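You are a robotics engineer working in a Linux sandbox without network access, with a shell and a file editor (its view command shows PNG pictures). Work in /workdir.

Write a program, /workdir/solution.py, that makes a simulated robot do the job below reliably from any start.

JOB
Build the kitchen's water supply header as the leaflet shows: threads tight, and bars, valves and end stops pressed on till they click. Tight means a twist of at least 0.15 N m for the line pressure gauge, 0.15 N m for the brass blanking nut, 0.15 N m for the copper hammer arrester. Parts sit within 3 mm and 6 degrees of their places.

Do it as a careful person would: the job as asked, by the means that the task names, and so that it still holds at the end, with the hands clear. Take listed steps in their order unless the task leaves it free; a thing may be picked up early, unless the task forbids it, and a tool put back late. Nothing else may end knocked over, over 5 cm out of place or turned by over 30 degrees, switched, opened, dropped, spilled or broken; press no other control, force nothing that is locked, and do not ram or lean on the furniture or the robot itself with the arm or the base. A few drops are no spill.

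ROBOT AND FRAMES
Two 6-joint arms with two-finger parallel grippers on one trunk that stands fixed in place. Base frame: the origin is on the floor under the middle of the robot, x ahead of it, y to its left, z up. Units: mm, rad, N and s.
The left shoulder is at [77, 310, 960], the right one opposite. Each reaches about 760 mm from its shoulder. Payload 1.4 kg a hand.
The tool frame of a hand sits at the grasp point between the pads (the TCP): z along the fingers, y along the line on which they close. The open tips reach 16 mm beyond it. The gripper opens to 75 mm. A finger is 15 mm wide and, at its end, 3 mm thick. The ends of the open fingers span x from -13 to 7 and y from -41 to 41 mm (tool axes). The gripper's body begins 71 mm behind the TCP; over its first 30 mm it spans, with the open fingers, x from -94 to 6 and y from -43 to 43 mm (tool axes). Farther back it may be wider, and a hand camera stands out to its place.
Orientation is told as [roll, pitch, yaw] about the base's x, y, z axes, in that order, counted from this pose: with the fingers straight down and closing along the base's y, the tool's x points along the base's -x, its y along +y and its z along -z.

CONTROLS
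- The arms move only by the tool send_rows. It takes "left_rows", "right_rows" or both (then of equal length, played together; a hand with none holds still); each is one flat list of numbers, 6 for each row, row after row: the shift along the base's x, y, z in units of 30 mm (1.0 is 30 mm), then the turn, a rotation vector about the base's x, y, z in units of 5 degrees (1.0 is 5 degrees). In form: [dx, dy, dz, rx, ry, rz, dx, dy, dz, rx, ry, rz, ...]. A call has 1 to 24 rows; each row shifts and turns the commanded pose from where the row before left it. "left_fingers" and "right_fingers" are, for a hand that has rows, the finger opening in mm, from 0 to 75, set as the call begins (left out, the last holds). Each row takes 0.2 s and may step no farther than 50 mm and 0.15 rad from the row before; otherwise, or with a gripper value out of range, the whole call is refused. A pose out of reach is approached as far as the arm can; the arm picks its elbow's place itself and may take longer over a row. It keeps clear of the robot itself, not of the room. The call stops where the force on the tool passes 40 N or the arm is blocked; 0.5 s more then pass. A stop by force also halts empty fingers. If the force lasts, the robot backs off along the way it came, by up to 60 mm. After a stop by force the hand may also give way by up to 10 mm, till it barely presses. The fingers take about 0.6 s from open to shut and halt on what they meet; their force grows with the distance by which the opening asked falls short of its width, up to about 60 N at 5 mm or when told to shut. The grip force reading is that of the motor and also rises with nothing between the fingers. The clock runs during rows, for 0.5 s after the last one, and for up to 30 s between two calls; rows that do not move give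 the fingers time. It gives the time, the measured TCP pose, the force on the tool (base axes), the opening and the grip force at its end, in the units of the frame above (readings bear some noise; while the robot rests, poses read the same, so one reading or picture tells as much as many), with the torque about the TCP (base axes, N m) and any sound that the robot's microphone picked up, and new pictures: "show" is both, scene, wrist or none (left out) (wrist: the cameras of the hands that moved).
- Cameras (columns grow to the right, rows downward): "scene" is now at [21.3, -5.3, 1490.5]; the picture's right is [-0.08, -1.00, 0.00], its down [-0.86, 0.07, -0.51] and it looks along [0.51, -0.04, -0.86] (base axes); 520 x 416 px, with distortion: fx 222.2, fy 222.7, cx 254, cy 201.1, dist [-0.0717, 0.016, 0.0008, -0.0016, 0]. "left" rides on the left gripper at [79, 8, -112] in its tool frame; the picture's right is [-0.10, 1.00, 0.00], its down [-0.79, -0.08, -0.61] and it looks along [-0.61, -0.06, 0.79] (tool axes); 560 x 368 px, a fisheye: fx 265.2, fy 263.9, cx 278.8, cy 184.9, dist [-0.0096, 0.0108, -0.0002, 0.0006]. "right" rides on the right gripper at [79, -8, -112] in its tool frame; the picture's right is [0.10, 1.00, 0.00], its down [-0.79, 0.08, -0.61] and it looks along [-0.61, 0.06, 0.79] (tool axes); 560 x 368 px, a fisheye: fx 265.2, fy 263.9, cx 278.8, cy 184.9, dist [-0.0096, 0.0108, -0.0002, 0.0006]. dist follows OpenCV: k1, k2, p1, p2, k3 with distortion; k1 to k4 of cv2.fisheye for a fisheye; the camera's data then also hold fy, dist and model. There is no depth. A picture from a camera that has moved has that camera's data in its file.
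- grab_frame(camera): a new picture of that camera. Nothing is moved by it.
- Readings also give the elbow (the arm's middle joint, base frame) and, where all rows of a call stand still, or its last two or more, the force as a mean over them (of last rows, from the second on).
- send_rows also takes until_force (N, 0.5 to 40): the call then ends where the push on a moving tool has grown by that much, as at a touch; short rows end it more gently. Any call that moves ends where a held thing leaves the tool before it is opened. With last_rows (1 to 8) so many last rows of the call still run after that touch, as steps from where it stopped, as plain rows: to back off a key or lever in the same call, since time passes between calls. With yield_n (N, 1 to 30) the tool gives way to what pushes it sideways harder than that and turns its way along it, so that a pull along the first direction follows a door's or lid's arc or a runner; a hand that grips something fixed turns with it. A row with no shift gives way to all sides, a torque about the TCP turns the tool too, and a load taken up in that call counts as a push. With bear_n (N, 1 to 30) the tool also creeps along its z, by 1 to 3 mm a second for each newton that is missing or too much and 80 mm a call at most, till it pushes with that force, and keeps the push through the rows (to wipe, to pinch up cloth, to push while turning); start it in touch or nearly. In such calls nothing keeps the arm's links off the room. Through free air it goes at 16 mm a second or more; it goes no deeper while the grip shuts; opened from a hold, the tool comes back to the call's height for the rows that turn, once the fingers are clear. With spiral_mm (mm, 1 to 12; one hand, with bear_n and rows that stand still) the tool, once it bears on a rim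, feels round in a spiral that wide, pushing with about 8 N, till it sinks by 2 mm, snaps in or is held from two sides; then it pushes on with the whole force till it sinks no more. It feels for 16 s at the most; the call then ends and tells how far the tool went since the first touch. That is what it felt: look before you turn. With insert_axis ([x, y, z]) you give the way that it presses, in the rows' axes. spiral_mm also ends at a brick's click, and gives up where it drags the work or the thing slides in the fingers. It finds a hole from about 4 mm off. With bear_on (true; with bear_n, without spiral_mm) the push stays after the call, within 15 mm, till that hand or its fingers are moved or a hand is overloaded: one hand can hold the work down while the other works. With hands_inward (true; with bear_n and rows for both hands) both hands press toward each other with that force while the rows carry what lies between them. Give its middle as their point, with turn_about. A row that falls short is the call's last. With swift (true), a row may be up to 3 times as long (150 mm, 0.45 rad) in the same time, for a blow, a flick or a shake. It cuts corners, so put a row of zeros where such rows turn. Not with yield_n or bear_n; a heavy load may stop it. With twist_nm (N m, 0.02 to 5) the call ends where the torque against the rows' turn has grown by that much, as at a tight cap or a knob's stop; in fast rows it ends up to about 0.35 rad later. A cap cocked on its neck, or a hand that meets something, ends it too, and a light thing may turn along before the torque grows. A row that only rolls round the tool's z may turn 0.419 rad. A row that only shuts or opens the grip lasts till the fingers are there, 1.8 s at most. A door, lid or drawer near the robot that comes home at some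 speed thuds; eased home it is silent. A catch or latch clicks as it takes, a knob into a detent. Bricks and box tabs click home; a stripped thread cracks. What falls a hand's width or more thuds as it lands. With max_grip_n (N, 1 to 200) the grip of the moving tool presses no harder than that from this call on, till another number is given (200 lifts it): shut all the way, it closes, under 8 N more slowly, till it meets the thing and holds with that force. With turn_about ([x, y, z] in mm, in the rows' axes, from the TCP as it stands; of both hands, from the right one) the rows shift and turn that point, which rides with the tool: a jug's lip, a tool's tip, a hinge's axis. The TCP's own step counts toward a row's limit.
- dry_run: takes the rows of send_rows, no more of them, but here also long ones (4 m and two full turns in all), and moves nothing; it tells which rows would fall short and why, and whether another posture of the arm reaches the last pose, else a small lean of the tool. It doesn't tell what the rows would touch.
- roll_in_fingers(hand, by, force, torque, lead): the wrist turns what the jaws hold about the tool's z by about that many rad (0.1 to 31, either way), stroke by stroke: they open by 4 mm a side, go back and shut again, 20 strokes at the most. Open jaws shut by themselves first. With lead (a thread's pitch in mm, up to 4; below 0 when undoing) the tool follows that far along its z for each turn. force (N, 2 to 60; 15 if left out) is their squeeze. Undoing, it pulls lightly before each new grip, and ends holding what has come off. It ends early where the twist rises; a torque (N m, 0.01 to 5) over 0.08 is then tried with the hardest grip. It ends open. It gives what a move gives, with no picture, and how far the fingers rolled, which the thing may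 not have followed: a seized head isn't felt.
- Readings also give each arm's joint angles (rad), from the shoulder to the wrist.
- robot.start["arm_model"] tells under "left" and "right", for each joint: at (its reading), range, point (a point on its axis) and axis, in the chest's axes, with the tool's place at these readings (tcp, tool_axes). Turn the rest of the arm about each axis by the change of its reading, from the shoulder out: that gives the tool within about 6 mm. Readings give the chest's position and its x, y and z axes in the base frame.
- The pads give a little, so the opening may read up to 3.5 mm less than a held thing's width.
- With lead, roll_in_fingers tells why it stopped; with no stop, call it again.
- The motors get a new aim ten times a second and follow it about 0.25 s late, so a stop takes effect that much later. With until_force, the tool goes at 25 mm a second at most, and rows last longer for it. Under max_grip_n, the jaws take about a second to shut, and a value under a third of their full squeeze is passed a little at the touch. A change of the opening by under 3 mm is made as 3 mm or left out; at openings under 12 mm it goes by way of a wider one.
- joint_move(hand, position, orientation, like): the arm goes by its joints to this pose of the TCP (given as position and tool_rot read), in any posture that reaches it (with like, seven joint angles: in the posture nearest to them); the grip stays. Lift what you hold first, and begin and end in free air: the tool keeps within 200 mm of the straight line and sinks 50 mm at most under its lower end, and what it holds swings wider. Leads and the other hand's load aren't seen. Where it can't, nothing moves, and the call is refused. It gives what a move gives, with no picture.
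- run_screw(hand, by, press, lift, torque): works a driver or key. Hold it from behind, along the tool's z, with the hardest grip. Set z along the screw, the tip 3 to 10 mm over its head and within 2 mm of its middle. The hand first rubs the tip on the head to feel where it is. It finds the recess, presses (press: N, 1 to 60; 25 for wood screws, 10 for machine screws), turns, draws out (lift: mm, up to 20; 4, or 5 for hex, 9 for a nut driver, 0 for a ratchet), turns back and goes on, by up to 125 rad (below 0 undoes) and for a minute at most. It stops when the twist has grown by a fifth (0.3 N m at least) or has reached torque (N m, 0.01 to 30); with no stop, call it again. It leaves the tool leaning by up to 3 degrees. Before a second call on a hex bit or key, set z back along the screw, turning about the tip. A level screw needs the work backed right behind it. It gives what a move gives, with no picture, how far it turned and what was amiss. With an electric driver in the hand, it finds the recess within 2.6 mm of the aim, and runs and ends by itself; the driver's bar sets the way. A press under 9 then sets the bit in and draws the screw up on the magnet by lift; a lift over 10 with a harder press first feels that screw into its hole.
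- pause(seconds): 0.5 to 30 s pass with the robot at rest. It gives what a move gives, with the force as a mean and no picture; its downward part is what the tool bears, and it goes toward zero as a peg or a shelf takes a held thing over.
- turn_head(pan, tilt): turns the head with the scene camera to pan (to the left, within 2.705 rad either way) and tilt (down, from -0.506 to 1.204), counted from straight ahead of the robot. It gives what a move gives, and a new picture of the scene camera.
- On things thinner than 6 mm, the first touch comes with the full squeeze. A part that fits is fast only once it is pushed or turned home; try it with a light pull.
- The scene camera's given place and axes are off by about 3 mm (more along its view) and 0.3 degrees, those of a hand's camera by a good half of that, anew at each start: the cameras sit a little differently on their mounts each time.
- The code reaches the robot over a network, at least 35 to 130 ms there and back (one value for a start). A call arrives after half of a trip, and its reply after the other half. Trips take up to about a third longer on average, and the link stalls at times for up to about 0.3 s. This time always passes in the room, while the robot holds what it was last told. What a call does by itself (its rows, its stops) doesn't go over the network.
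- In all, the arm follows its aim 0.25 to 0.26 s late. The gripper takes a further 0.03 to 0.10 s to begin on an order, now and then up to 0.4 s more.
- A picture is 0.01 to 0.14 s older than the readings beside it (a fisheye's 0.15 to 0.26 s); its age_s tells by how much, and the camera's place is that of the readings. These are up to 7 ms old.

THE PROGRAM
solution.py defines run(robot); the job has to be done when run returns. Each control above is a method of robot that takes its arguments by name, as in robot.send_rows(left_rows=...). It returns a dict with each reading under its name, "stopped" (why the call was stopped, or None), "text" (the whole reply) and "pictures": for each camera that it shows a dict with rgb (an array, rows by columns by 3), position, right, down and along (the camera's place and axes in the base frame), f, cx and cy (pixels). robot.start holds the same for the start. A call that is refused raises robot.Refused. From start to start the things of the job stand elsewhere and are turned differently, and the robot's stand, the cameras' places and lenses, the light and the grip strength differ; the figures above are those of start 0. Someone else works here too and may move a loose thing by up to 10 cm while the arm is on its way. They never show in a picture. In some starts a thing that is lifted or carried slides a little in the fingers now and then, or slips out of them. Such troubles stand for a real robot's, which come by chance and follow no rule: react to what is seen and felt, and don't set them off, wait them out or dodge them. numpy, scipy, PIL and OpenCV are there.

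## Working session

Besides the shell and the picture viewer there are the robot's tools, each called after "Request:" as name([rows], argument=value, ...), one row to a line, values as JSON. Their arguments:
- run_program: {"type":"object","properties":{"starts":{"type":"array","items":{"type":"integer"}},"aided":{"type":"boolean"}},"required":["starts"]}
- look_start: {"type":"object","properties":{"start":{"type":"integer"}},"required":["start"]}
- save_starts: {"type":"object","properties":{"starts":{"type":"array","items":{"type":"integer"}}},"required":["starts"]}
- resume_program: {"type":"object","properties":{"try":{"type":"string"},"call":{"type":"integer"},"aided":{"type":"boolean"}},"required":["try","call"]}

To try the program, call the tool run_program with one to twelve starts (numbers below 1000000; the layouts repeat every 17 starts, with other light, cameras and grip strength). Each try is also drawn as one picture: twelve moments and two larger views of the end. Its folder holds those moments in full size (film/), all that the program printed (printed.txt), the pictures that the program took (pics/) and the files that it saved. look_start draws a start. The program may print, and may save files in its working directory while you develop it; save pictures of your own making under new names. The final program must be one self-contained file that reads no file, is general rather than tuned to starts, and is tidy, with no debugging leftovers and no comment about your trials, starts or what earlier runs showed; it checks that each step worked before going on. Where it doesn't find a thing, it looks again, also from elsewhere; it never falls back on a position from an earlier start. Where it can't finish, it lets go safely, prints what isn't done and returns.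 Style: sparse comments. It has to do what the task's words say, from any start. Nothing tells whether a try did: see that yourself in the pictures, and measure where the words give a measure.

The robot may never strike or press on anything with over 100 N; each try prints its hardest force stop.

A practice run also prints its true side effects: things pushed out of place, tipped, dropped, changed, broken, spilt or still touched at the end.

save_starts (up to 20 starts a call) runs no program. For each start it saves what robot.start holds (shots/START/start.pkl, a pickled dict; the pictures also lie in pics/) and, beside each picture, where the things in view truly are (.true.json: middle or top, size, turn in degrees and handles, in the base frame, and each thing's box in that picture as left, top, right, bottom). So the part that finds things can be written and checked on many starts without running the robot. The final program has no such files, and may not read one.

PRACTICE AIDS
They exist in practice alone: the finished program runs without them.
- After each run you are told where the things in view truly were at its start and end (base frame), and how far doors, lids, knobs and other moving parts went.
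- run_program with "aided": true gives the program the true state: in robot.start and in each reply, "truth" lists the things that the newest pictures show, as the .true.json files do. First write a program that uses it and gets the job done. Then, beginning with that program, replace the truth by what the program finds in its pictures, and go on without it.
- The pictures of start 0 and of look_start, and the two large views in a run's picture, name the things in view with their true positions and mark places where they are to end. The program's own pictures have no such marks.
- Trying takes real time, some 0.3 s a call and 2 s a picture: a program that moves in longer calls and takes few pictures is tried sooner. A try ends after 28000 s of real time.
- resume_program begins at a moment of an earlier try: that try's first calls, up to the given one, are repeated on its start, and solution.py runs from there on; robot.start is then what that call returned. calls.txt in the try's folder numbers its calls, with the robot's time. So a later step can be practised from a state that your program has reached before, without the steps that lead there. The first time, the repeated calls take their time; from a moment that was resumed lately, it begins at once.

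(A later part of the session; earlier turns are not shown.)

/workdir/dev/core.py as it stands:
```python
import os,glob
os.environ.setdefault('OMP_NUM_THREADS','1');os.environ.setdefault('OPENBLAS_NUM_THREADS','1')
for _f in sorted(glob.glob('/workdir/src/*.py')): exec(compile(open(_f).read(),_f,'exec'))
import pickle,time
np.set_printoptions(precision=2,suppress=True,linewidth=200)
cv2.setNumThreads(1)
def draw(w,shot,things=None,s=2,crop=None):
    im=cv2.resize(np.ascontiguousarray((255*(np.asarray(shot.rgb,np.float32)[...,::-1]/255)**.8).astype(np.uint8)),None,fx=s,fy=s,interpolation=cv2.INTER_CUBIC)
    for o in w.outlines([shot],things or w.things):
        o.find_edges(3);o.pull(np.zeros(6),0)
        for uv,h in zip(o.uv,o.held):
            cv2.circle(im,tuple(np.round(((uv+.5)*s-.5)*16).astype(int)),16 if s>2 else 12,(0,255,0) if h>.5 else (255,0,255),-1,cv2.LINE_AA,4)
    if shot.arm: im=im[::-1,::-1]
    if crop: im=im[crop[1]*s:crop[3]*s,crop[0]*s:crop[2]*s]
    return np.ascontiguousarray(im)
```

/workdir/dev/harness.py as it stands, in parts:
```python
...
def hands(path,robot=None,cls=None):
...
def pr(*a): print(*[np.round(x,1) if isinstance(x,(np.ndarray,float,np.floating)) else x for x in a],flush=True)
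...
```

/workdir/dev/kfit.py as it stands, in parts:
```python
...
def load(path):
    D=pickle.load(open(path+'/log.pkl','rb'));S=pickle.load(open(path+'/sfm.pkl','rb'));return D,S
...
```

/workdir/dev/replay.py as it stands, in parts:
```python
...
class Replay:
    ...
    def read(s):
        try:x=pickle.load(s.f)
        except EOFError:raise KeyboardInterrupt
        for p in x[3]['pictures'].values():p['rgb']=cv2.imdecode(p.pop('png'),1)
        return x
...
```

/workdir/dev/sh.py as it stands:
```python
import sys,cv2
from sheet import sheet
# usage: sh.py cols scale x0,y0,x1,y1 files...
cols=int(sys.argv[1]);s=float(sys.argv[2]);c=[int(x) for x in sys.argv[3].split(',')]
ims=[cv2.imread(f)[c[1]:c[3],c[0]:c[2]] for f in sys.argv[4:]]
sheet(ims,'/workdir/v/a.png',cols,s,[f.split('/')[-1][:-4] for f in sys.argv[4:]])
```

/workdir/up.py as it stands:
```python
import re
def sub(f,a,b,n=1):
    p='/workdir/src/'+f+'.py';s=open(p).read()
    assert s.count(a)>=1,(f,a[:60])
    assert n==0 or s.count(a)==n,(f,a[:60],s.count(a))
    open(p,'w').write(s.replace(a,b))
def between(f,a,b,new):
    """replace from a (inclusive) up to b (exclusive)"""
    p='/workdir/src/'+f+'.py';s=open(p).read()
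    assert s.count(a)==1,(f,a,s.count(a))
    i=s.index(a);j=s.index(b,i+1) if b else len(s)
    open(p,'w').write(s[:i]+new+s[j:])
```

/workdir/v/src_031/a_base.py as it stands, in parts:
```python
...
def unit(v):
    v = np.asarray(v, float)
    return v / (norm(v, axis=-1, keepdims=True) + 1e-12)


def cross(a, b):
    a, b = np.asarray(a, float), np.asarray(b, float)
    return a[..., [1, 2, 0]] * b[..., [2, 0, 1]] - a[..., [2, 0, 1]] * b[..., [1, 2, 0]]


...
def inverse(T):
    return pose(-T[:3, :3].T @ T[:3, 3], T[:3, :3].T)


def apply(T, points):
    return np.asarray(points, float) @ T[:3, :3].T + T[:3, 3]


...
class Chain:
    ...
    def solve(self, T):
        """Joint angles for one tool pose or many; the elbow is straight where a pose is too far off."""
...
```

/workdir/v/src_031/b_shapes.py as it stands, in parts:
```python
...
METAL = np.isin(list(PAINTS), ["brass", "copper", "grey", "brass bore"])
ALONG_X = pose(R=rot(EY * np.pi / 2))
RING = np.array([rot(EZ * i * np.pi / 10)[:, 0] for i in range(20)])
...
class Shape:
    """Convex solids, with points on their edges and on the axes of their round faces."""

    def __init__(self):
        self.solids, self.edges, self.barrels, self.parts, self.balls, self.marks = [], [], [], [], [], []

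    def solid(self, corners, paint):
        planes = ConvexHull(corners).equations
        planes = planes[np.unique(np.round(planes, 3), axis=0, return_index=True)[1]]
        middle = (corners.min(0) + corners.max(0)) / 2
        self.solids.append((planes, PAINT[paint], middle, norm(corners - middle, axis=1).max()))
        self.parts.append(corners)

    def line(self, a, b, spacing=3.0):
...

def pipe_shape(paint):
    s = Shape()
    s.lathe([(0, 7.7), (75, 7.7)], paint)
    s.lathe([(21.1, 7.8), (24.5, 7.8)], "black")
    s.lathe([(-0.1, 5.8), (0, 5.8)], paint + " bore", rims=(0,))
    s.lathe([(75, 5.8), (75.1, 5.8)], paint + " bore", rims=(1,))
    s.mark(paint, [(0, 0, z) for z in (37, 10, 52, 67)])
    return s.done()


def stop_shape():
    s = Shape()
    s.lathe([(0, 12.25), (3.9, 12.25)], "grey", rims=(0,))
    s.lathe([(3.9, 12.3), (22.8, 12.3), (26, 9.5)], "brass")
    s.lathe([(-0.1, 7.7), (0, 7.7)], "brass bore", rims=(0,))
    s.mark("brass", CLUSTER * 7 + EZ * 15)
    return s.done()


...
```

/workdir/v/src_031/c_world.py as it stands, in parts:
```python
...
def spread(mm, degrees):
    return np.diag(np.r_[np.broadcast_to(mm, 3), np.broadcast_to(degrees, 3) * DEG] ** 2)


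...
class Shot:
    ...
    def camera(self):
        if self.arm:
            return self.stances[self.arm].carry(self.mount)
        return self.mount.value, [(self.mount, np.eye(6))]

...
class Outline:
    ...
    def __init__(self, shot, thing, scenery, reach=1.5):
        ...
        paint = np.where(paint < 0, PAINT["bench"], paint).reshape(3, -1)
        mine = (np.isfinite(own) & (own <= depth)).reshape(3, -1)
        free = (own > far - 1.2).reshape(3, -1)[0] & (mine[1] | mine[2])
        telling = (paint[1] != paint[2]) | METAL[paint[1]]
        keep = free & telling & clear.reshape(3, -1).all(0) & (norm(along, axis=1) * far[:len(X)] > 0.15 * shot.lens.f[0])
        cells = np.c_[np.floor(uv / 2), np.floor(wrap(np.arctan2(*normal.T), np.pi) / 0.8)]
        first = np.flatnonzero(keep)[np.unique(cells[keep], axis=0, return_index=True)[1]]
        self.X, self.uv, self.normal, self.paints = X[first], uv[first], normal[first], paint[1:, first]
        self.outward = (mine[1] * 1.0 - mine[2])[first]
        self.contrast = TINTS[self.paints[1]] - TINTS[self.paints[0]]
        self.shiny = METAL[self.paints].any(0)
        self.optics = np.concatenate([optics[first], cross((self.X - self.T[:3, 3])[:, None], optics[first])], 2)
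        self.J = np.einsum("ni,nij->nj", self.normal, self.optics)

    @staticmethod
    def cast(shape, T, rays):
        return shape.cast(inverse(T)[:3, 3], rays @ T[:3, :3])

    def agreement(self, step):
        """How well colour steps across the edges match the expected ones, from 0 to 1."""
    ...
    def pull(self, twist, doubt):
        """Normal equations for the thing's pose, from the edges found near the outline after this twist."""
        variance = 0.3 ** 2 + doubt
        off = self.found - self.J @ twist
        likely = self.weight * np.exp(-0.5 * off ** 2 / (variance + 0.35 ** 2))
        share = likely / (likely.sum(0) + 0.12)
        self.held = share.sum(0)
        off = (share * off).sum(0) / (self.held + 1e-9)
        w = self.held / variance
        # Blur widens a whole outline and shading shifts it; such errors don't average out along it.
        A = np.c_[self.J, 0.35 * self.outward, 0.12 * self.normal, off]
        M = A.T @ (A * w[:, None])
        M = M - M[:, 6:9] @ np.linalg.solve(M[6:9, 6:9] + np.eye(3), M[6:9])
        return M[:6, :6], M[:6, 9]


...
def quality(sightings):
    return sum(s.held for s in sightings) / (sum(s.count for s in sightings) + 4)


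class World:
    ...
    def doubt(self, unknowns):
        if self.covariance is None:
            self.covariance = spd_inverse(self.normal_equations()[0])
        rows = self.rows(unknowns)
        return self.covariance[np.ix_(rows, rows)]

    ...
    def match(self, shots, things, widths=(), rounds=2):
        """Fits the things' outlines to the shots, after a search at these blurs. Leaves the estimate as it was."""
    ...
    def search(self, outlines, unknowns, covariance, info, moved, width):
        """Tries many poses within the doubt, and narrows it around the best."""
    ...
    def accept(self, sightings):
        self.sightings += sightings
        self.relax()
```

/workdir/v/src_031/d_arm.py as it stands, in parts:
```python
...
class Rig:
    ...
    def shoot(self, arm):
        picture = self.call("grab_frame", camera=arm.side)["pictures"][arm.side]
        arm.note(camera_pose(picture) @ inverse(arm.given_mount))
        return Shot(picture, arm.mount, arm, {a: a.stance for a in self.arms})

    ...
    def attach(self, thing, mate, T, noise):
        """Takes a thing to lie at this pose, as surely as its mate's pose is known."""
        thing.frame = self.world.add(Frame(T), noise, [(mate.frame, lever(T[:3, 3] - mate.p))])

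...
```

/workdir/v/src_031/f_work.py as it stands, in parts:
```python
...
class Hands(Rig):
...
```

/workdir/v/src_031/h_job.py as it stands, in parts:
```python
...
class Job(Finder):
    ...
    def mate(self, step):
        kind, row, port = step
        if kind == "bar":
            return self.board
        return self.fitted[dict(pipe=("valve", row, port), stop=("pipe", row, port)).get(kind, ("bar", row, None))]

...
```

```bash
cd /workdir; ls runs/031_start125/pics | sed -n 1,3p;  python3 dev/sh.py 2 1 300,100,900,640 runs/031_start125/ov_0693_left.jpg runs/031_start125/ov_0705_left.jpg runs/031_start125/ov_0711_left.jpg runs/031_start125/ov_0800_left.jpg
```

```text
000_left.json
000_left.png
000_right.json
```

View /workdir/v/a.png

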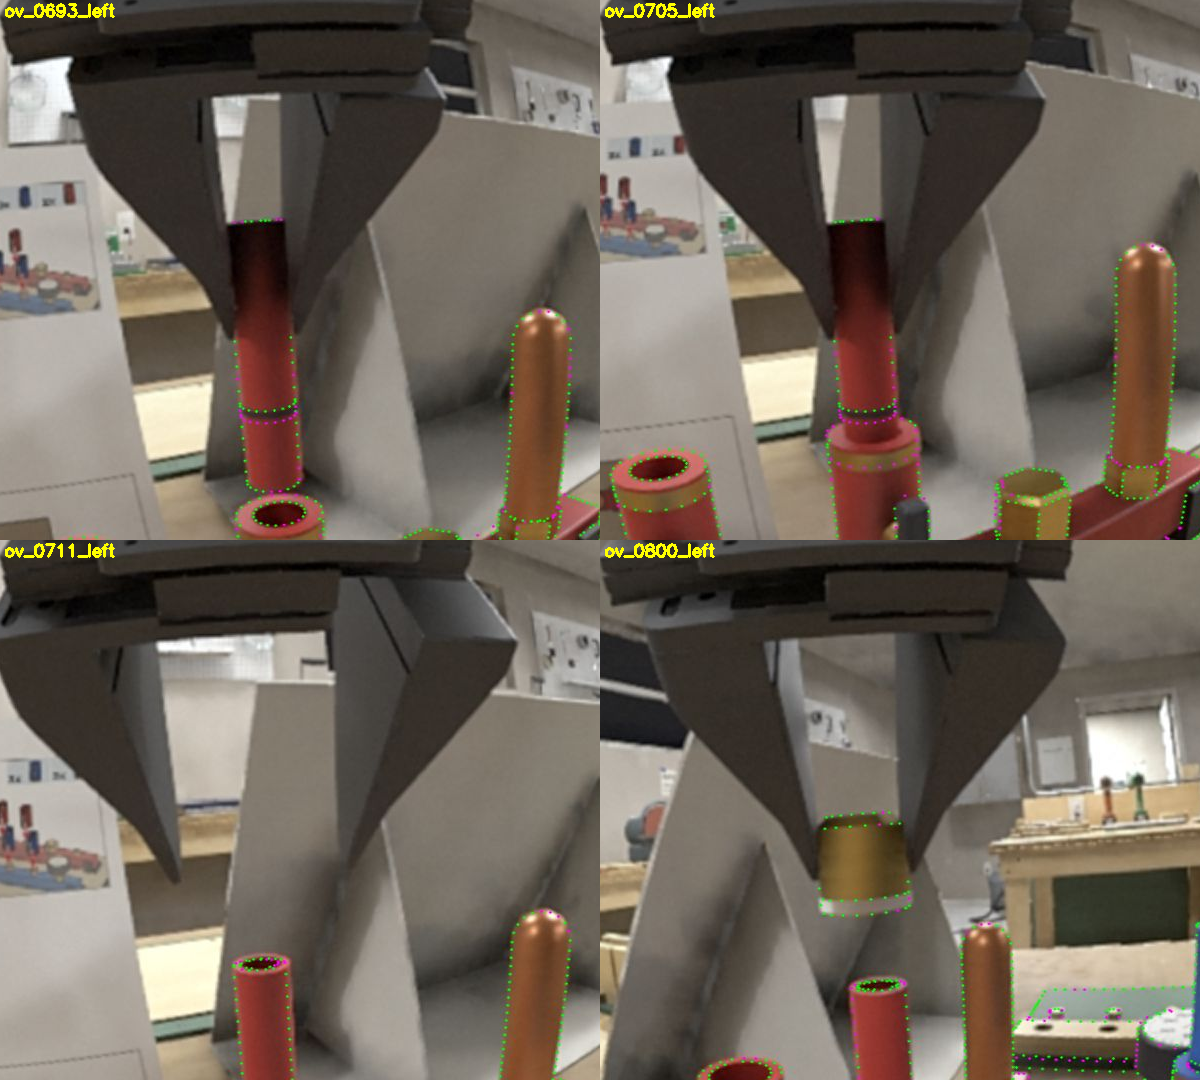

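```bash
cd /workdir; tail -22 runs/031_start128/log.txt | cut -c1-190; python3 - <<'E'
import glob,re,collections
C=collections.Counter();E=[]
for f in sorted(glob.glob('/workdir/runs/02[5-9]_*/log.txt')+glob.glob('/workdir/runs/03*/log.txt')):
    L=open(f).read().split('\n')
    for a,b in zip(L,L[1:]):
        if re.search(r'check \w+ pipe',b) and 'tilt' in a:
            C[a.split('tilt')[1].strip()]+=1
            v=[float(x) for x in re.findall(r'\[(.*?)\]',b)[1].split()]
            E.append(round((v[0]**2+v[1]**2)**.5))
print('true tilt after release',sorted(C.items()));print('estimated',sorted(collections.Counter(E).items()))
E
```

```text
  #1760 look red pipe q [33, 33] [639.9  80.7 825.5] [ 8.7 -0.4 97.2] err [ 7.5 -4.8 -5.3] tilt 2
  #1766 t=2605.8 lower stop 1 [ 9.2 -8.1  0. ] [ 9.9 -9.3 18.7  0.  -0.1  0. ]
  #1767 look stop q [59] [648.1  73.6 905.2] [  0.2  -0.2 100.1] inhand [-0.3 -0.1 18.5] (-140, 52) err [ 0.1  1.5 -0.9] tilt 2
  #1767 t=2605.8 lower stop 1 [ 9.2 -8.1  0. ] [10.2 -8.2 18.4  0.2  0.   0.1]
  #1770 look stop q [58] [648.1  73.1 929. ] [ -0.4  -0.4 100. ] inhand [-0.4 -0.1 18.4] (-140, 52) err [-0.   2.1 -0. ] tilt 2
  #1770 look red pipe q [35, 35] [639.9  80.7 825.5] [ 8.7 -0.4 97.2] err [ 7.5 -4.8 -5.3] tilt 5
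  #1774 t=2615.5 lower stop 2 [ 9.4 -8.6  0. ] [ 5.2 -8.6  1.5  0.3  1.8 -0.3]
  #1775 t=2615.5 bearings left 49 49 538
  #1775 look stop q [36, 45, 38] [642.4  73.9 888. ] [  3.7   2.6 101.5] inhand [-2.   0.3 18.9] (-142, 54) err [ 0.2  3.8 -1.1] tilt 2
  #1775 t=2615.5 lower stop 2 [ 9.4 -8.6  0. ] [ 4.5 -7.9  1.3  0.3  4.   1.5]
  #1776 t=2619.1 press stop 4 [-0.9 -2.1  0.9] [ 4.1 -6.3 -7.3 -0.7 -1.2 -0.7]
  #1777 t=2620.5 press stop 9 [ 2.5 -2.8  3.7] [  1.3  -6.3 -11.6  -0.1  -0.5  -0.8]
  #1778 t=2621.9 press stop 14 [ 4.9 -3.8  8.7] [  0.5  -5.9 -21.2   0.4   0.7  -0.8]
  #1779 t=2623.4 press stop 19 [10.8 -6.8  7.6] [  0.5  -6.1 -32.8   1.    0.7  -0.6]
  #1780 t=2624.8 press stop 24 [ 6.4 -3.7 13.7] [  0.7  -6.8 -35.8   0.7   0.4  -0.7]
  #1781 t=2626.3 press stop 28 [ 6.6 -4.9 18.5] [  1.9  -7.5 -36.    0.4   0.1  -0.9]
  #1782 stopped in row 4 (left hand): the arm was blocked (hand on something outside); the commanded pose is now the measured one []
pressing the stop: stopped in row 4 (left hand): the arm was blocked (hand on something outside); the commanded pose is now the measured one
  #1784  ["left hand out of reach, approached as far as the arm can: row 1 (row 1: the arm can't take that pose from this posture; short by 0.0 mm and 0.122 rad)"]
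  #1786 look stop q [16, 24] [637.9  81.8 886.8] [  0.  -0. 100.]
  #1786 look red pipe q [48, 48] [639.9  80.7 825.5] [ 8.7 -2.4 97.2] err [ 7.7 -4.7 -6.3] tilt 3
!! #1786 t=2632.7 Lost("the stop didn't stay on")
true tilt after release [('0', 100), ('1', 11)]
estimated [(0, 20), (1, 66), (2, 13), (3, 6), (4, 3), (5, 1), (7, 1), (9, 1)]
```

```bash
cd /workdir; python3 - <<'E'
from up import *
sub('b_shapes','''    """Convex solids, with points on their edges and on the axes of their round faces."""

    def __init__(self):
''','''    """Convex solids, with points on their edges and on the axes of their round faces."""

    def __init__(self, girth_doubt=0.0):
        self.girth_doubt = girth_doubt
''')
sub('b_shapes','''def pipe_shape(paint):
    s = Shape()''','''def pipe_shape(paint):
    s = Shape(girth_doubt=0.15)''')
sub('b_shapes','''def stop_shape():
    s = Shape()''','''def stop_shape():
    s = Shape(girth_doubt=0.03)''')
sub('c_world','''        self.J = np.einsum("ni,nij->nj", self.normal, self.optics)
''','''        self.J = np.einsum("ni,nij->nj", self.normal, self.optics)
        # Blur widens a whole outline, shading shifts it, and a slim thing may look slimmer at either end.
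        own = apply(inverse(self.T), self.X)
        girth = thing.shape.girth_doubt * (self.J[:, :3] @ self.T[:3, :2] * own[:, :2]).sum(1)
        self.biases = np.c_[0.35 * (mine[1] * 1.0 - mine[2])[first], 0.12 * self.normal,
                            girth, girth * (own[:, 2] - thing.shape.middle[2]) / thing.shape.reach]
''')
sub('c_world','''        self.outward = (mine[1] * 1.0 - mine[2])[first]
''','')
sub('c_world','''        # Blur widens a whole outline and shading shifts it; such errors don't average out along it.
        A = np.c_[self.J, 0.35 * self.outward, 0.12 * self.normal, off]
        M = A.T @ (A * w[:, None])
        M = M - M[:, 6:9] @ np.linalg.solve(M[6:9, 6:9] + np.eye(3), M[6:9])
        return M[:6, :6], M[:6, 9]
''','''        A = np.c_[self.J, self.biases, off]
        M = A.T @ (A * w[:, None])
        M = M - M[:, 6:-1] @ np.linalg.solve(M[6:-1, 6:-1] + np.eye(self.biases.shape[1]), M[6:-1])
        return M[:6, :6], M[:6, -1]
''')
E
grep -n "outward" src/* dev/*.py | head
cd dev; cat > t31.py <<'E'
from harness import *
import re,glob
Hands.trace=lambda *a:None
class Fake:
    Refused=Exception
    def __init__(s,r):s.r=r
    def grab_frame(s,camera):return s.r
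out={}
for d in sorted(glob.glob('/workdir/runs/03[01]_*')):
    want={}
    for k in range(10,15):
        if os.path.exists(f'{d}/ck_{k}.pkl'):want[pickle.load(open(f'{d}/ck_{k}.pkl','rb'))[0]]=k
    f=open(d+'/calls.pkl','rb')
    while want:
        n,name,kw,r=pickle.load(f)
        if n not in want:continue
        k=want.pop(n)
        for p in r['pictures'].values():p['rgb']=cv2.imdecode(p.pop('png'),1)
        for g in (0,0.15):
            job=hands(f'{d}/ck_{k}.pkl');job.robot=Fake(r);step=STEPS[k];t=job.fitted[step];arm=getattr(job,kw['camera'])
            for x in job.world.things:
                if x.kind=='pipe':x.shape.girth_doubt=g
            seat=job.seat(step);job.attach(t,job.mate(step),seat,spread([0.3,0.3,0.4],[2,2,5]))
            shot=job.shoot(arm);S=job.world.match([shot],[t],(3,1.5));job.world.accept(S)
            u=unit((t.p-shot.camera()[0][:3,3])*[1,1,0]);o=apply(t.T,EZ*75)-apply(seat,EZ*75)
            C=job.world.doubt([t.frame,job.mate(step).frame]);v=np.r_[0,0,0,cross(EZ,u)*75,np.zeros(6)]
            out.setdefault(g,[]).append((o@u,o@cross(EZ,u),o[2],np.sqrt(v@C@v),quality(S)))
for g,v in out.items():
    v=np.array(v);print(g,len(v),'mean',v.mean(0),'sd',v.std(0),'max',abs(v).max(0))
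E
python3 t31.py 2>&1 | tail
```

```text
dev/ba.py:33:        A=np.c_[.2*o.outward,.12*o.normal,np.hstack(A),off];M=A.T@(A*wt[:,None]);M=M[3:,3:]-M[3:,:3]@np.linalg.solve(M[:3,:3]+np.eye(3),M[:3,3:])
dev/fitdims.py:48:        A=np.c_[.2*o.outward,.12*o.normal,np.hstack(A),off];M=A.T@(A*wt[:,None]);M=M[3:,3:]-M[3:,:3]@np.linalg.solve(M[:3,:3]+np.eye(3),M[:3,3:])
0 80 mean [-0.08 -0.05 -0.62  0.45  0.63] sd [1.64 0.27 0.48 0.1  0.06] max [5.6  0.74 2.59 0.78 0.74]
0.15 80 mean [-0.43 -0.05 -0.39  0.57  0.61] sd [1.61 0.27 0.45 0.1  0.06] max [6.02 0.76 1.78 0.96 0.71]
```

```bash
cd /workdir; python3 - <<'E'
from up import *
sub('c_world','''        self.biases = np.c_[0.35 * (mine[1] * 1.0 - mine[2])[first], 0.12 * self.normal,
''','''        self.biases = np.c_[0.35 * (mine[1] * 1.0 - mine[2])[first], BB * (BORE[self.paints[0]] * 1.0 - BORE[self.paints[1]]), 0.12 * self.normal,
''')
sub('b_shapes','''ALONG_X =''','''BORE = np.array([name.endswith("bore") for name in PAINTS])
BB = 0.8
ALONG_X =''')
E
cd dev; cat > t31.py <<'E'
from harness import *
import re,glob,core
Hands.trace=lambda *a:None
class Fake:
    Refused=Exception
    def __init__(s,r):s.r=r
    def grab_frame(s,camera):return s.r
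out={}
if not os.path.exists('/tmp/pipes.pkl'):
  cases=[]
  for d in sorted(glob.glob('/workdir/runs/03[01]_*')):
    want={}
    for k in range(10,15):
        if os.path.exists(f'{d}/ck_{k}.pkl'):want[pickle.load(open(f'{d}/ck_{k}.pkl','rb'))[0]]=k
    f=open(d+'/calls.pkl','rb')
    while want:
        n,name,kw,r=pickle.load(f)
        if n not in want:continue
        k=want.pop(n)
        for p in r['pictures'].values():p['rgb']=cv2.imdecode(p.pop('png'),1)
        cases.append((d,k,n,kw,r))
  pickle.dump(cases,open('/tmp/pipes.pkl','wb'))
for d,k,n,kw,r in pickle.load(open('/tmp/pipes.pkl','rb')):
        for g,b in eval(sys.argv[1]):
            core.BB=b
            job=hands(f'{d}/ck_{k}.pkl');job.robot=Fake(r);step=STEPS[k];t=job.fitted[step];arm=getattr(job,kw['camera'])
            for x in job.world.things:
                if x.kind=='pipe':x.shape.girth_doubt=g
            seat=job.seat(step);job.attach(t,job.mate(step),seat,spread([0.3,0.3,0.4],[2,2,5]))
            shot=job.shoot(arm);S=job.world.match([shot],[t],(3,1.5));job.world.accept(S)
            u=unit((t.p-shot.camera()[0][:3,3])*[1,1,0]);o=apply(t.T,EZ*75)-apply(seat,EZ*75)
            C=job.world.doubt([t.frame,job.mate(step).frame]);v=np.r_[0,0,0,cross(EZ,u)*75,np.zeros(6)]
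            out.setdefault((g,b),[]).append((o@u,o@cross(EZ,u),o[2],np.sqrt(v@C@v),quality(S),np.arcsin(unit(apply(t.T,EZ*75)-shot.camera()[0][:3,3])[2])/DEG,S[0].count))
            if len(sys.argv)>2 and abs(o@u)>2.2:pr(d[-12:],k,n,np.array(out[g,b][-1]))
for g,v in out.items():
    v=np.array(v);print(g,len(v),'mean',v.mean(0),'sd',v.std(0),'max',abs(v).max(0))
E
python3 t31.py "[(0,0),(0,.8),(.15,.8),(.5,3)]" 2>&1 | tail; python3 t31.py "[(.15,.8)]" v 2>&1 | tail -20
```

```text
(0, 0) 80 mean [ -0.08  -0.05  -0.62   0.45   0.63 -24.83  72.66] sd [1.64 0.27 0.48 0.1  0.06 8.77 3.15] max [ 5.6   0.74  2.59  0.78  0.74 44.73 79.  ]
(0, 0.8) 80 mean [ -1.91  -0.06   0.04   0.59   0.61 -24.85  73.47] sd [1.19 0.27 0.35 0.19 0.05 8.78 3.05] max [ 4.6   0.73  1.36  1.02  0.71 44.74 82.  ]
(0.15, 0.8) 80 mean [ -1.67  -0.05   0.04   0.68   0.6  -24.81  73.88] sd [1.31 0.27 0.31 0.2  0.06 8.82 2.74] max [ 4.84  0.75  0.98  1.18  0.71 44.74 80.  ]
(0.5, 3) 80 mean [ -1.68  -0.05   0.05   0.68   0.6  -24.82  73.86] sd [1.31 0.27 0.31 0.2  0.06 8.82 2.73] max [ 4.82  0.75  0.97  1.2   0.71 44.74 80.  ]
/030_start19 11 671 [  2.7   0.4  -1.    0.9   0.6 -11.3  79. ]
/030_start22 10 822 [ -3.   -0.    0.1   0.6   0.5 -28.9  73. ]
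/030_start22 11 843 [ -3.   -0.4   0.1   0.8   0.5 -19.1  77. ]
/030_start22 13 949 [ -2.5  -0.3   0.2   0.5   0.6 -29.3  71. ]
/030_start22 14 970 [ -4.4   0.    0.4   0.9   0.6 -15.6  79. ]
031_start121 10 674 [ -2.5   0.    0.1   0.5   0.6 -28.5  73. ]
031_start124 10 682 [ -2.3   0.5   0.    0.5   0.6 -30.3  72. ]
031_start124 11 713 [ -2.7  -0.3   0.1   0.8   0.6 -18.7  78. ]
031_start124 14 790 [ -3.7   0.1   0.5   0.8   0.6 -17.7  80. ]
031_start125 10 711 [ -3.3   0.4   0.2   0.8   0.5 -19.8  78. ]
031_start125 13 772 [ -2.2   0.2   0.2   0.5   0.6 -28.6  73. ]
031_start128 10 723 [ -2.6  -0.    0.2   0.7   0.5 -21.7  76. ]
031_start128 11 757 [-4.7 -0.   0.7  1.2  0.4 -6.1 79. ]
031_start128 13 851 [ -2.5   0.6   0.1   0.7   0.5 -24.3  73. ]
031_start131 10 777 [ -2.7  -0.2   0.3   0.8   0.6 -20.   76. ]
031_start131 12 820 [ -2.3  -0.3   0.4   0.5   0.5 -31.6  74. ]
031_start133 10 886 [ -2.5  -0.1  -0.1   0.6   0.6 -25.3  74. ]
031_start133 13 975 [ -2.5   0.4  -0.    0.6   0.6 -28.6  71. ]
031_start133 14 994 [ -4.8  -0.    0.    0.9   0.5 -16.4  75. ]
(0.15, 0.8) 80 mean [ -1.67  -0.05   0.04   0.68   0.6  -24.81  73.88] sd [1.31 0.27 0.31 0.2  0.06 8.82 2.74] max [ 4.84  0.75  0.98  1.18  0.71 44.74 80.  ]
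```

```bash
cd /workdir; cp v/src_031/* src/; cd dev; cat > t32.py <<'E'
from harness import *
import re,glob
num=lambda s:np.array([float(x) for x in s.split()])
res={}
for d in sorted(glob.glob('/workdir/runs/02[78]_*')+glob.glob('/workdir/runs/03[01]_*')):
    seat=None;row=[]
    for l in open(d+'/log.txt'):
        m=re.match(r'LEG (.*?) (left|right) True .* to \((\S+), (\d+).*?\) \[(.*?)\]',l)
        if m:
            name=m[1];seat=num(m[5]);yaw=float(m[3])*DEG;tilt=int(m[4]);k=0
            true=np.array([round((seat[0]-38)/50)*50+38,round(seat[1]/10)*10,seat[2]]);continue
        if l.startswith('LEG'):seat=None
        m=re.match(r'\s*#(\d+) look (.*?) q .* inhand .* err \[(.*?)\]',l)
        if m and seat is not None and m[2]==name and name.split()[-1] in('stop','pipe'):
            u=np.array([np.cos(yaw),np.sin(yaw),0]);e=num(m[3])-(seat-true)
            res.setdefault((name.split()[-1],min(k,2+k%2),tilt>=45),[]).append((e@u,e@cross(EZ,u),e[2]));k+=1
for k in sorted(res):
    v=np.array(res[k]);print(k,len(v),v.mean(0),v.std(0),v[:,0].min().round(1),v[:,0].max().round(1))
E
python3 t32.py
```

```text
('pipe', 0, False) 52 [ 0.68  0.19 -0.74] [1.02 0.32 0.49] -0.9 6.6
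('pipe', 0, True) 59 [ 0.2   0.13 -0.48] [0.85 0.43 0.42] -1.5 2.5
('pipe', 1, False) 52 [ 1.15  0.18 -0.99] [1.06 0.35 0.5 ] -0.6 7.4
('pipe', 1, True) 59 [ 0.23  0.2  -0.44] [0.97 0.39 0.51] -1.9 3.3
('pipe', 2, False) 28 [ 1.42  0.18 -0.87] [1.89 0.38 0.65] -0.8 6.6
('pipe', 2, True) 44 [-1.13  0.08 -0.09] [1.77 0.36 0.89] -5.8 1.6
('pipe', 3, False) 28 [ 1.85  0.2  -1.19] [1.9  0.5  0.65] 0.1 7.1
('pipe', 3, True) 44 [-0.64  0.11 -0.21] [1.71 0.41 0.66] -5.0 2.3
('stop', 0, False) 54 [-0.48  0.31 -0.16] [0.65 0.45 0.43] -2.1 1.5
('stop', 0, True) 46 [-0.73  0.23 -0.34] [0.71 0.49 0.46] -2.5 0.8
('stop', 1, False) 54 [-0.4   0.37 -0.18] [0.55 0.49 0.4 ] -2.2 0.6
('stop', 1, True) 46 [-0.56  0.17 -0.49] [0.7  0.41 0.41] -2.2 0.7
('stop', 2, False) 7 [-1.48  0.36  0.26] [0.57 0.32 0.41] -2.3 -0.6
('stop', 2, True) 263 [-1.63  0.25 -0.31] [0.8  0.51 0.45] -3.2 1.0
('stop', 3, False) 7 [-0.96  0.33  0.17] [0.12 0.28 0.32] -1.2 -0.8
('stop', 3, True) 263 [-0.99  0.2  -0.45] [0.68 0.56 0.35] -2.4 1.5
```

```bash
cd /workdir; python3 - <<'E'
import glob,re,collections,numpy as np
H=collections.defaultdict(list);M=collections.defaultdict(list)
for f in sorted(glob.glob('runs/02[78]_*/log.txt')+glob.glob('runs/03*/log.txt')):
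    for l in open(f):
        m=re.match(r'\s*#(\d+) t=\S+ press (.*?) (\d+) \[(.*?)\] \[(.*?)\]',l)
        if m:
            v=[float(x) for x in m[5].split()];k=m[2].split()[-1];H[k].append(v[2])
        m=re.match(r'\s*#(\d+) t=\S+ lower (.*?) (\d+) \[(.*?)\] \[(.*?)\]',l)
        if m:
            v=[float(x) for x in m[5].split()];k=m[2].split()[-1]
            if v[2]<13.5:M[k].append(np.hypot(*v[:2]))
for k,v in H.items():print(k,len(v),np.sort(v)[:12])
for k,v in M.items():print(k,len(v),np.sort(v)[-12:].round(1))
E
grep -h " check " runs/03*/log.txt | python3 -c "
import sys,re,numpy as np,collections
D=collections.defaultdict(list)
for l in sys.stdin:
    m=re.search(r'check (.*?) \[(.*?)\] \[(.*?)\]',l);o=np.array(m[2].split(),float).reshape(-1,3);t=np.array(m[3].split(),float)
    D[m[1].split()[-1]].append((np.hypot(o[:,0],o[:,1]).max(),o[:,2].max(),np.hypot(*t[:2]),abs(t[2])))
for k,v in D.items():print(k,len(v),np.sort(v,0)[-4:].T.round(1).tolist())"
```

```text
bar 248 [-4.  -3.7 -3.5 -3.4 -3.3 -3.3 -3.  -2.7 -2.6 -2.6 -2.5 -2.3]
valve 581 [-5.3 -5.1 -4.6 -4.5 -4.4 -4.4 -4.3 -3.9 -3.5 -3.3 -3.2 -3.1]
pipe 222 [-2.3 -2.2 -2.1 -2.1 -2.  -2.  -2.  -1.9 -1.9 -1.9 -1.9 -1.9]
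stop 396 [-36.  -35.8 -32.8 -21.2 -11.6  -9.2  -7.3  -6.2  -5.1  -5.   -4.6  -3.8]
bar 110 [1.8 1.8 1.9 2.  2.  2.1 2.1 2.1 2.2 2.4 2.6 2.9]
nut 56 [1.2 1.3 1.3 1.3 1.4 1.5 1.5 1.6 1.6 1.6 1.9 2.1]
gauge 58 [1.4 1.4 1.4 1.4 1.5 1.6 1.9 2.  2.  2.  2.3 2.4]
valve 272 [ 2.2  2.2  2.3  2.3  2.4  2.6  2.7  2.7  4.3  4.4  4.6 18. ]
arrester 70 [3.2 3.3 3.3 3.4 3.4 3.5 3.7 4.  4.3 4.4 4.4 4.4]
pipe 206 [2.8 2.8 2.8 2.8 2.9 2.9 3.  3.1 3.1 3.3 3.4 4.1]
stop 216 [10.8 11.1 11.1 11.2 11.7 12.6 13.  13.3 13.6 14.4 14.7 16.1]
bar 32 [[1.0, 1.0, 1.1, 1.3], [0.5, 0.6, 0.6, 0.6], [0.8, 0.8, 0.9, 0.9], [0.2, 0.2, 0.2, 0.2]]
valve 87 [[0.7, 0.7, 1.1, 1.3], [1.0, 1.0, 1.0, 1.2], [1.3, 1.3, 1.7, 2.0], [1.8, 1.8, 3.0, 3.3]]
pipe 80 [[0.8, 0.8, 0.9, 1.4], [-0.1, -0.0, -0.0, 0.1], [4.4, 5.4, 7.1, 9.4], [80.0, 80.1, 83.2, 90.2]]
stop 70 [[1.4, 1.6, 1.8, 1.8], [0.8, 0.8, 0.8, 1.1], [1.6, 1.8, 1.9, 2.2], [110.0, 110.8, 120.1, 160.6]]
```

```bash
cd /workdir; python3 - <<'E' | cut -c1-200
import glob,re,collections,numpy as np
for f in sorted(glob.glob('runs/02[78]_*/log.txt')+glob.glob('runs/03*/log.txt')):
    for l in open(f):
        m=re.match(r'\s*#(\d+) t=\S+ lower (stop) (\d+) \[(.*?)\] \[(.*?)\]',l)
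        if m:
            v=[float(x) for x in m[5].split()]
            if v[2]<13.5 and np.hypot(*v[:2])>6:print(f[5:17],l.strip())
        m=re.match(r'\s*#(\d+) t=\S+ press (stop) (\d+) \[(.*?)\] \[(.*?)\]',l)
        if m and float(m[5].split()[2])<-4.5:print(f[5:17],l.strip())
E
```

```text
027_start85/ #908 t=1489.3 lower stop 1 [ 0.5 -0.7  0. ] [-4.7  4.2  5.5  1.3  1.6  0.1]
027_start86/ #918 t=1734.6 press stop 24 [-1.4  0.4 22. ] [-1.4  2.1 -5.1  0.6  0.4  0.2]
027_start86/ #996 t=1842.8 lower stop 1 [-0.  -0.4  0. ] [-5.6  3.8  7.1  1.1  1.5 -0.2]
027_start86/ #997 t=1842.8 lower stop 1 [-0.  -0.4  0. ] [-4.6  3.9  6.5  0.6  0.9  0.6]
027_start88/ #920 t=1447.5 lower stop 0 [-0.   0.2  0. ] [-4.6  4.6  7.1  1.2  1.6 -0. ]
027_start88/ #921 t=1447.5 lower stop 0 [-0.   0.2  0. ] [-4.9  4.   7.4  1.1  1.3 -1.2]
028_start94/ #395 t=656.0 lower stop 0 [ 0.4 -0.   0. ] [-5.3  3.3  1.   0.8  1.9 -0. ]
028_start94/ #487 t=803.1 lower stop 0 [-0.6  0.7  0. ] [-5.3  3.5  4.6  0.5  2.4  0.6]
028_start94/ #488 t=803.1 lower stop 0 [-0.6  0.7  0. ] [-4.7  4.4  4.5 -0.4  1.7  1. ]
030_start102 #811 t=1372.7 lower stop 0 [ 0.5 -0.2  0. ] [-6.   3.2  1.5  1.   1.9 -0.1]
030_start108 #817 t=1479.5 lower stop 0 [-0.3  0.2  0. ] [-6.   2.3  1.3  0.9  2.  -0.1]
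030_start108 #818 t=1479.5 lower stop 0 [-0.3  0.2  0. ] [-6.1  1.7  1.5  1.   2.3 -2.2]
030_start108 #823 t=1487.7 press stop 24 [-1.5  0.8 22.9] [ 1.2 -0.2 -6.2 -0.2 -0.5 -0. ]
030_start108 #878 t=1575.8 lower stop 0 [-0.2  0.   0. ] [-5.   4.4  3.   1.3  1.7 -0.2]
030_start111 #910 t=1570.2 lower stop 0 [-1.1  0.4  0. ] [-6.9  1.8  4.1  0.7  1.9  0.1]
030_start111 #911 t=1570.2 lower stop 0 [-1.1  0.4  0. ] [-6.5  1.5  3.9  0.8  1.9 -1.5]
030_start114 #908 t=1596.0 press stop 24 [-5.1  1.9 20.7] [ 1.  -0.  -9.2  0.1 -0.  -0. ]
030_start114 #942 t=1652.5 lower stop 0 [-0.  0.  0.] [-5.5  4.1  5.7  1.3  1.8  0.1]
030_start114 #943 t=1652.5 lower stop 0 [-0.  0.  0.] [-5.8  3.   6.3  0.8  0.8  0.9]
030_start114 #962 t=1684.3 lower stop 0 [-1.1  0.4  0. ] [-6.   2.6  7.8  0.6  1.3 -0. ]
030_start114 #963 t=1684.3 lower stop 0 [-1.1  0.4  0. ] [-6.1  1.8  8.3  0.5  0.5  1.9]
030_start19/ #753 t=1370.1 press stop 24 [ 0.6 -1.  23.2] [-2.1  0.3 -4.6  0.2  0.7 -0.2]
030_start22/ #996 t=1781.5 lower stop 0 [-0.1  0.2  0. ] [-5.6  2.4  1.2  1.1  2.1  0.2]
031_start123 #792 t=1346.9 lower stop 0 [-0.   0.2  0. ] [-5.4  2.8  7.2  1.2  1.5  0.3]
031_start123 #793 t=1346.9 lower stop 0 [-0.   0.2  0. ] [-5.4  3.   8.   0.7  0.6  6. ]
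031_start125 #1426 t=2263.5 lower stop 10 [ 0.2 -0.5  0. ] [-5.8  2.4  6.5  0.9  1.9 -0.1]
031_start128 #1198 t=1882.5 lower stop 11 [ 10.4 -10.1   0. ] [  1.8 -12.5  -1.1   0.9   2.6  -0.1]
031_start128 #1199 t=1882.5 lower stop 11 [ 10.4 -10.1   0. ] [  2.  -16.   -1.4  -0.7   3.   -0.8]
031_start128 #1612 t=2403.7 lower stop 9 [ 11.9 -10.1   0. ] [  4.9 -10.   -4.    0.7   2.5  -0.2]
031_start128 #1613 t=2403.7 lower stop 9 [ 11.9 -10.1   0. ] [  6.3 -13.   -3.6  -0.2   2.1  -0.2]
031_start128 #1625 t=2420.7 lower stop 11 [ 11.2 -11.    0. ] [  4.4 -10.8  -3.8   1.    2.7   0.2]
031_start128 #1626 t=2420.7 lower stop 11 [ 11.2 -11.    0. ] [  4.7 -13.9  -4.    0.1   2.7  -0. ]
031_start128 #1662 t=2474.1 lower stop 2 [ 9.4 -8.7  0. ] [ 6.5 -7.5  2.   0.6  1.4 -0. ]
031_start128 #1663 t=2474.1 lower stop 2 [ 9.4 -8.7  0. ] [ 6.4 -9.2  1.6  0.2  1.1 -0.1]
031_start128 #1705 t=2522.9 lower stop 7 [11.7 -8.7  0. ] [ 4.4 -9.6 -0.8  0.8  2.3 -0.4]
031_start128 #1706 t=2522.9 lower stop 7 [11.7 -8.7  0. ] [  4.4 -12.6  -0.7   0.4   3.5  -0.6]
031_start128 #1719 t=2540.2 lower stop 9 [ 12.  -10.1   0. ] [ 5.9 -9.  -3.9  0.7  2.3 -0.2]
031_start128 #1720 t=2540.2 lower stop 9 [ 12.  -10.1   0. ] [  6.1 -11.5  -4.    0.    2.3  -1.1]
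031_start128 #1735 t=2559.5 lower stop 11 [ 11.3 -10.8   0. ] [  2.2 -10.9  -1.4   0.8   2.6  -0.2]
031_start128 #1736 t=2559.5 lower stop 11 [ 11.3 -10.8   0. ] [  1.1 -13.6  -1.3   0.1   2.7  -0. ]
031_start128 #1774 t=2615.5 lower stop 2 [ 9.4 -8.6  0. ] [ 5.2 -8.6  1.5  0.3  1.8 -0.3]
031_start128 #1775 t=2615.5 lower stop 2 [ 9.4 -8.6  0. ] [ 4.5 -7.9  1.3  0.3  4.   1.5]
031_start128 #1776 t=2619.1 press stop 4 [-0.9 -2.1  0.9] [ 4.1 -6.3 -7.3 -0.7 -1.2 -0.7]
031_start128 #1777 t=2620.5 press stop 9 [ 2.5 -2.8  3.7] [  1.3  -6.3 -11.6  -0.1  -0.5  -0.8]
031_start128 #1778 t=2621.9 press stop 14 [ 4.9 -3.8  8.7] [  0.5  -5.9 -21.2   0.4   0.7  -0.8]
031_start128 #1779 t=2623.4 press stop 19 [10.8 -6.8  7.6] [  0.5  -6.1 -32.8   1.    0.7  -0.6]
031_start128 #1780 t=2624.8 press stop 24 [ 6.4 -3.7 13.7] [  0.7  -6.8 -35.8   0.7   0.4  -0.7]
031_start128 #1781 t=2626.3 press stop 28 [ 6.6 -4.9 18.5] [  1.9  -7.5 -36.    0.4   0.1  -0.9]
031_start133 #1014 t=1695.6 press stop 24 [ 0.  -0.3 22.4] [-0.8 -0.  -5.   0.1  0.3 -0.1]
031_start133 #1029 t=1719.2 lower stop 0 [-0.2  0.3  0. ] [-7.3  3.   1.3  0.6  2.3 -0.3]
031_start133 #1030 t=1719.2 lower stop 0 [-0.2  0.3  0. ] [-5.9  2.1  1.6 -0.5 -1.1 -5.2]
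031_start133 #1141 t=1860.5 lower stop 10 [ 0.6 -0.8  0. ] [-5.9  1.3  1.   0.4  1.9 -0.5]
```

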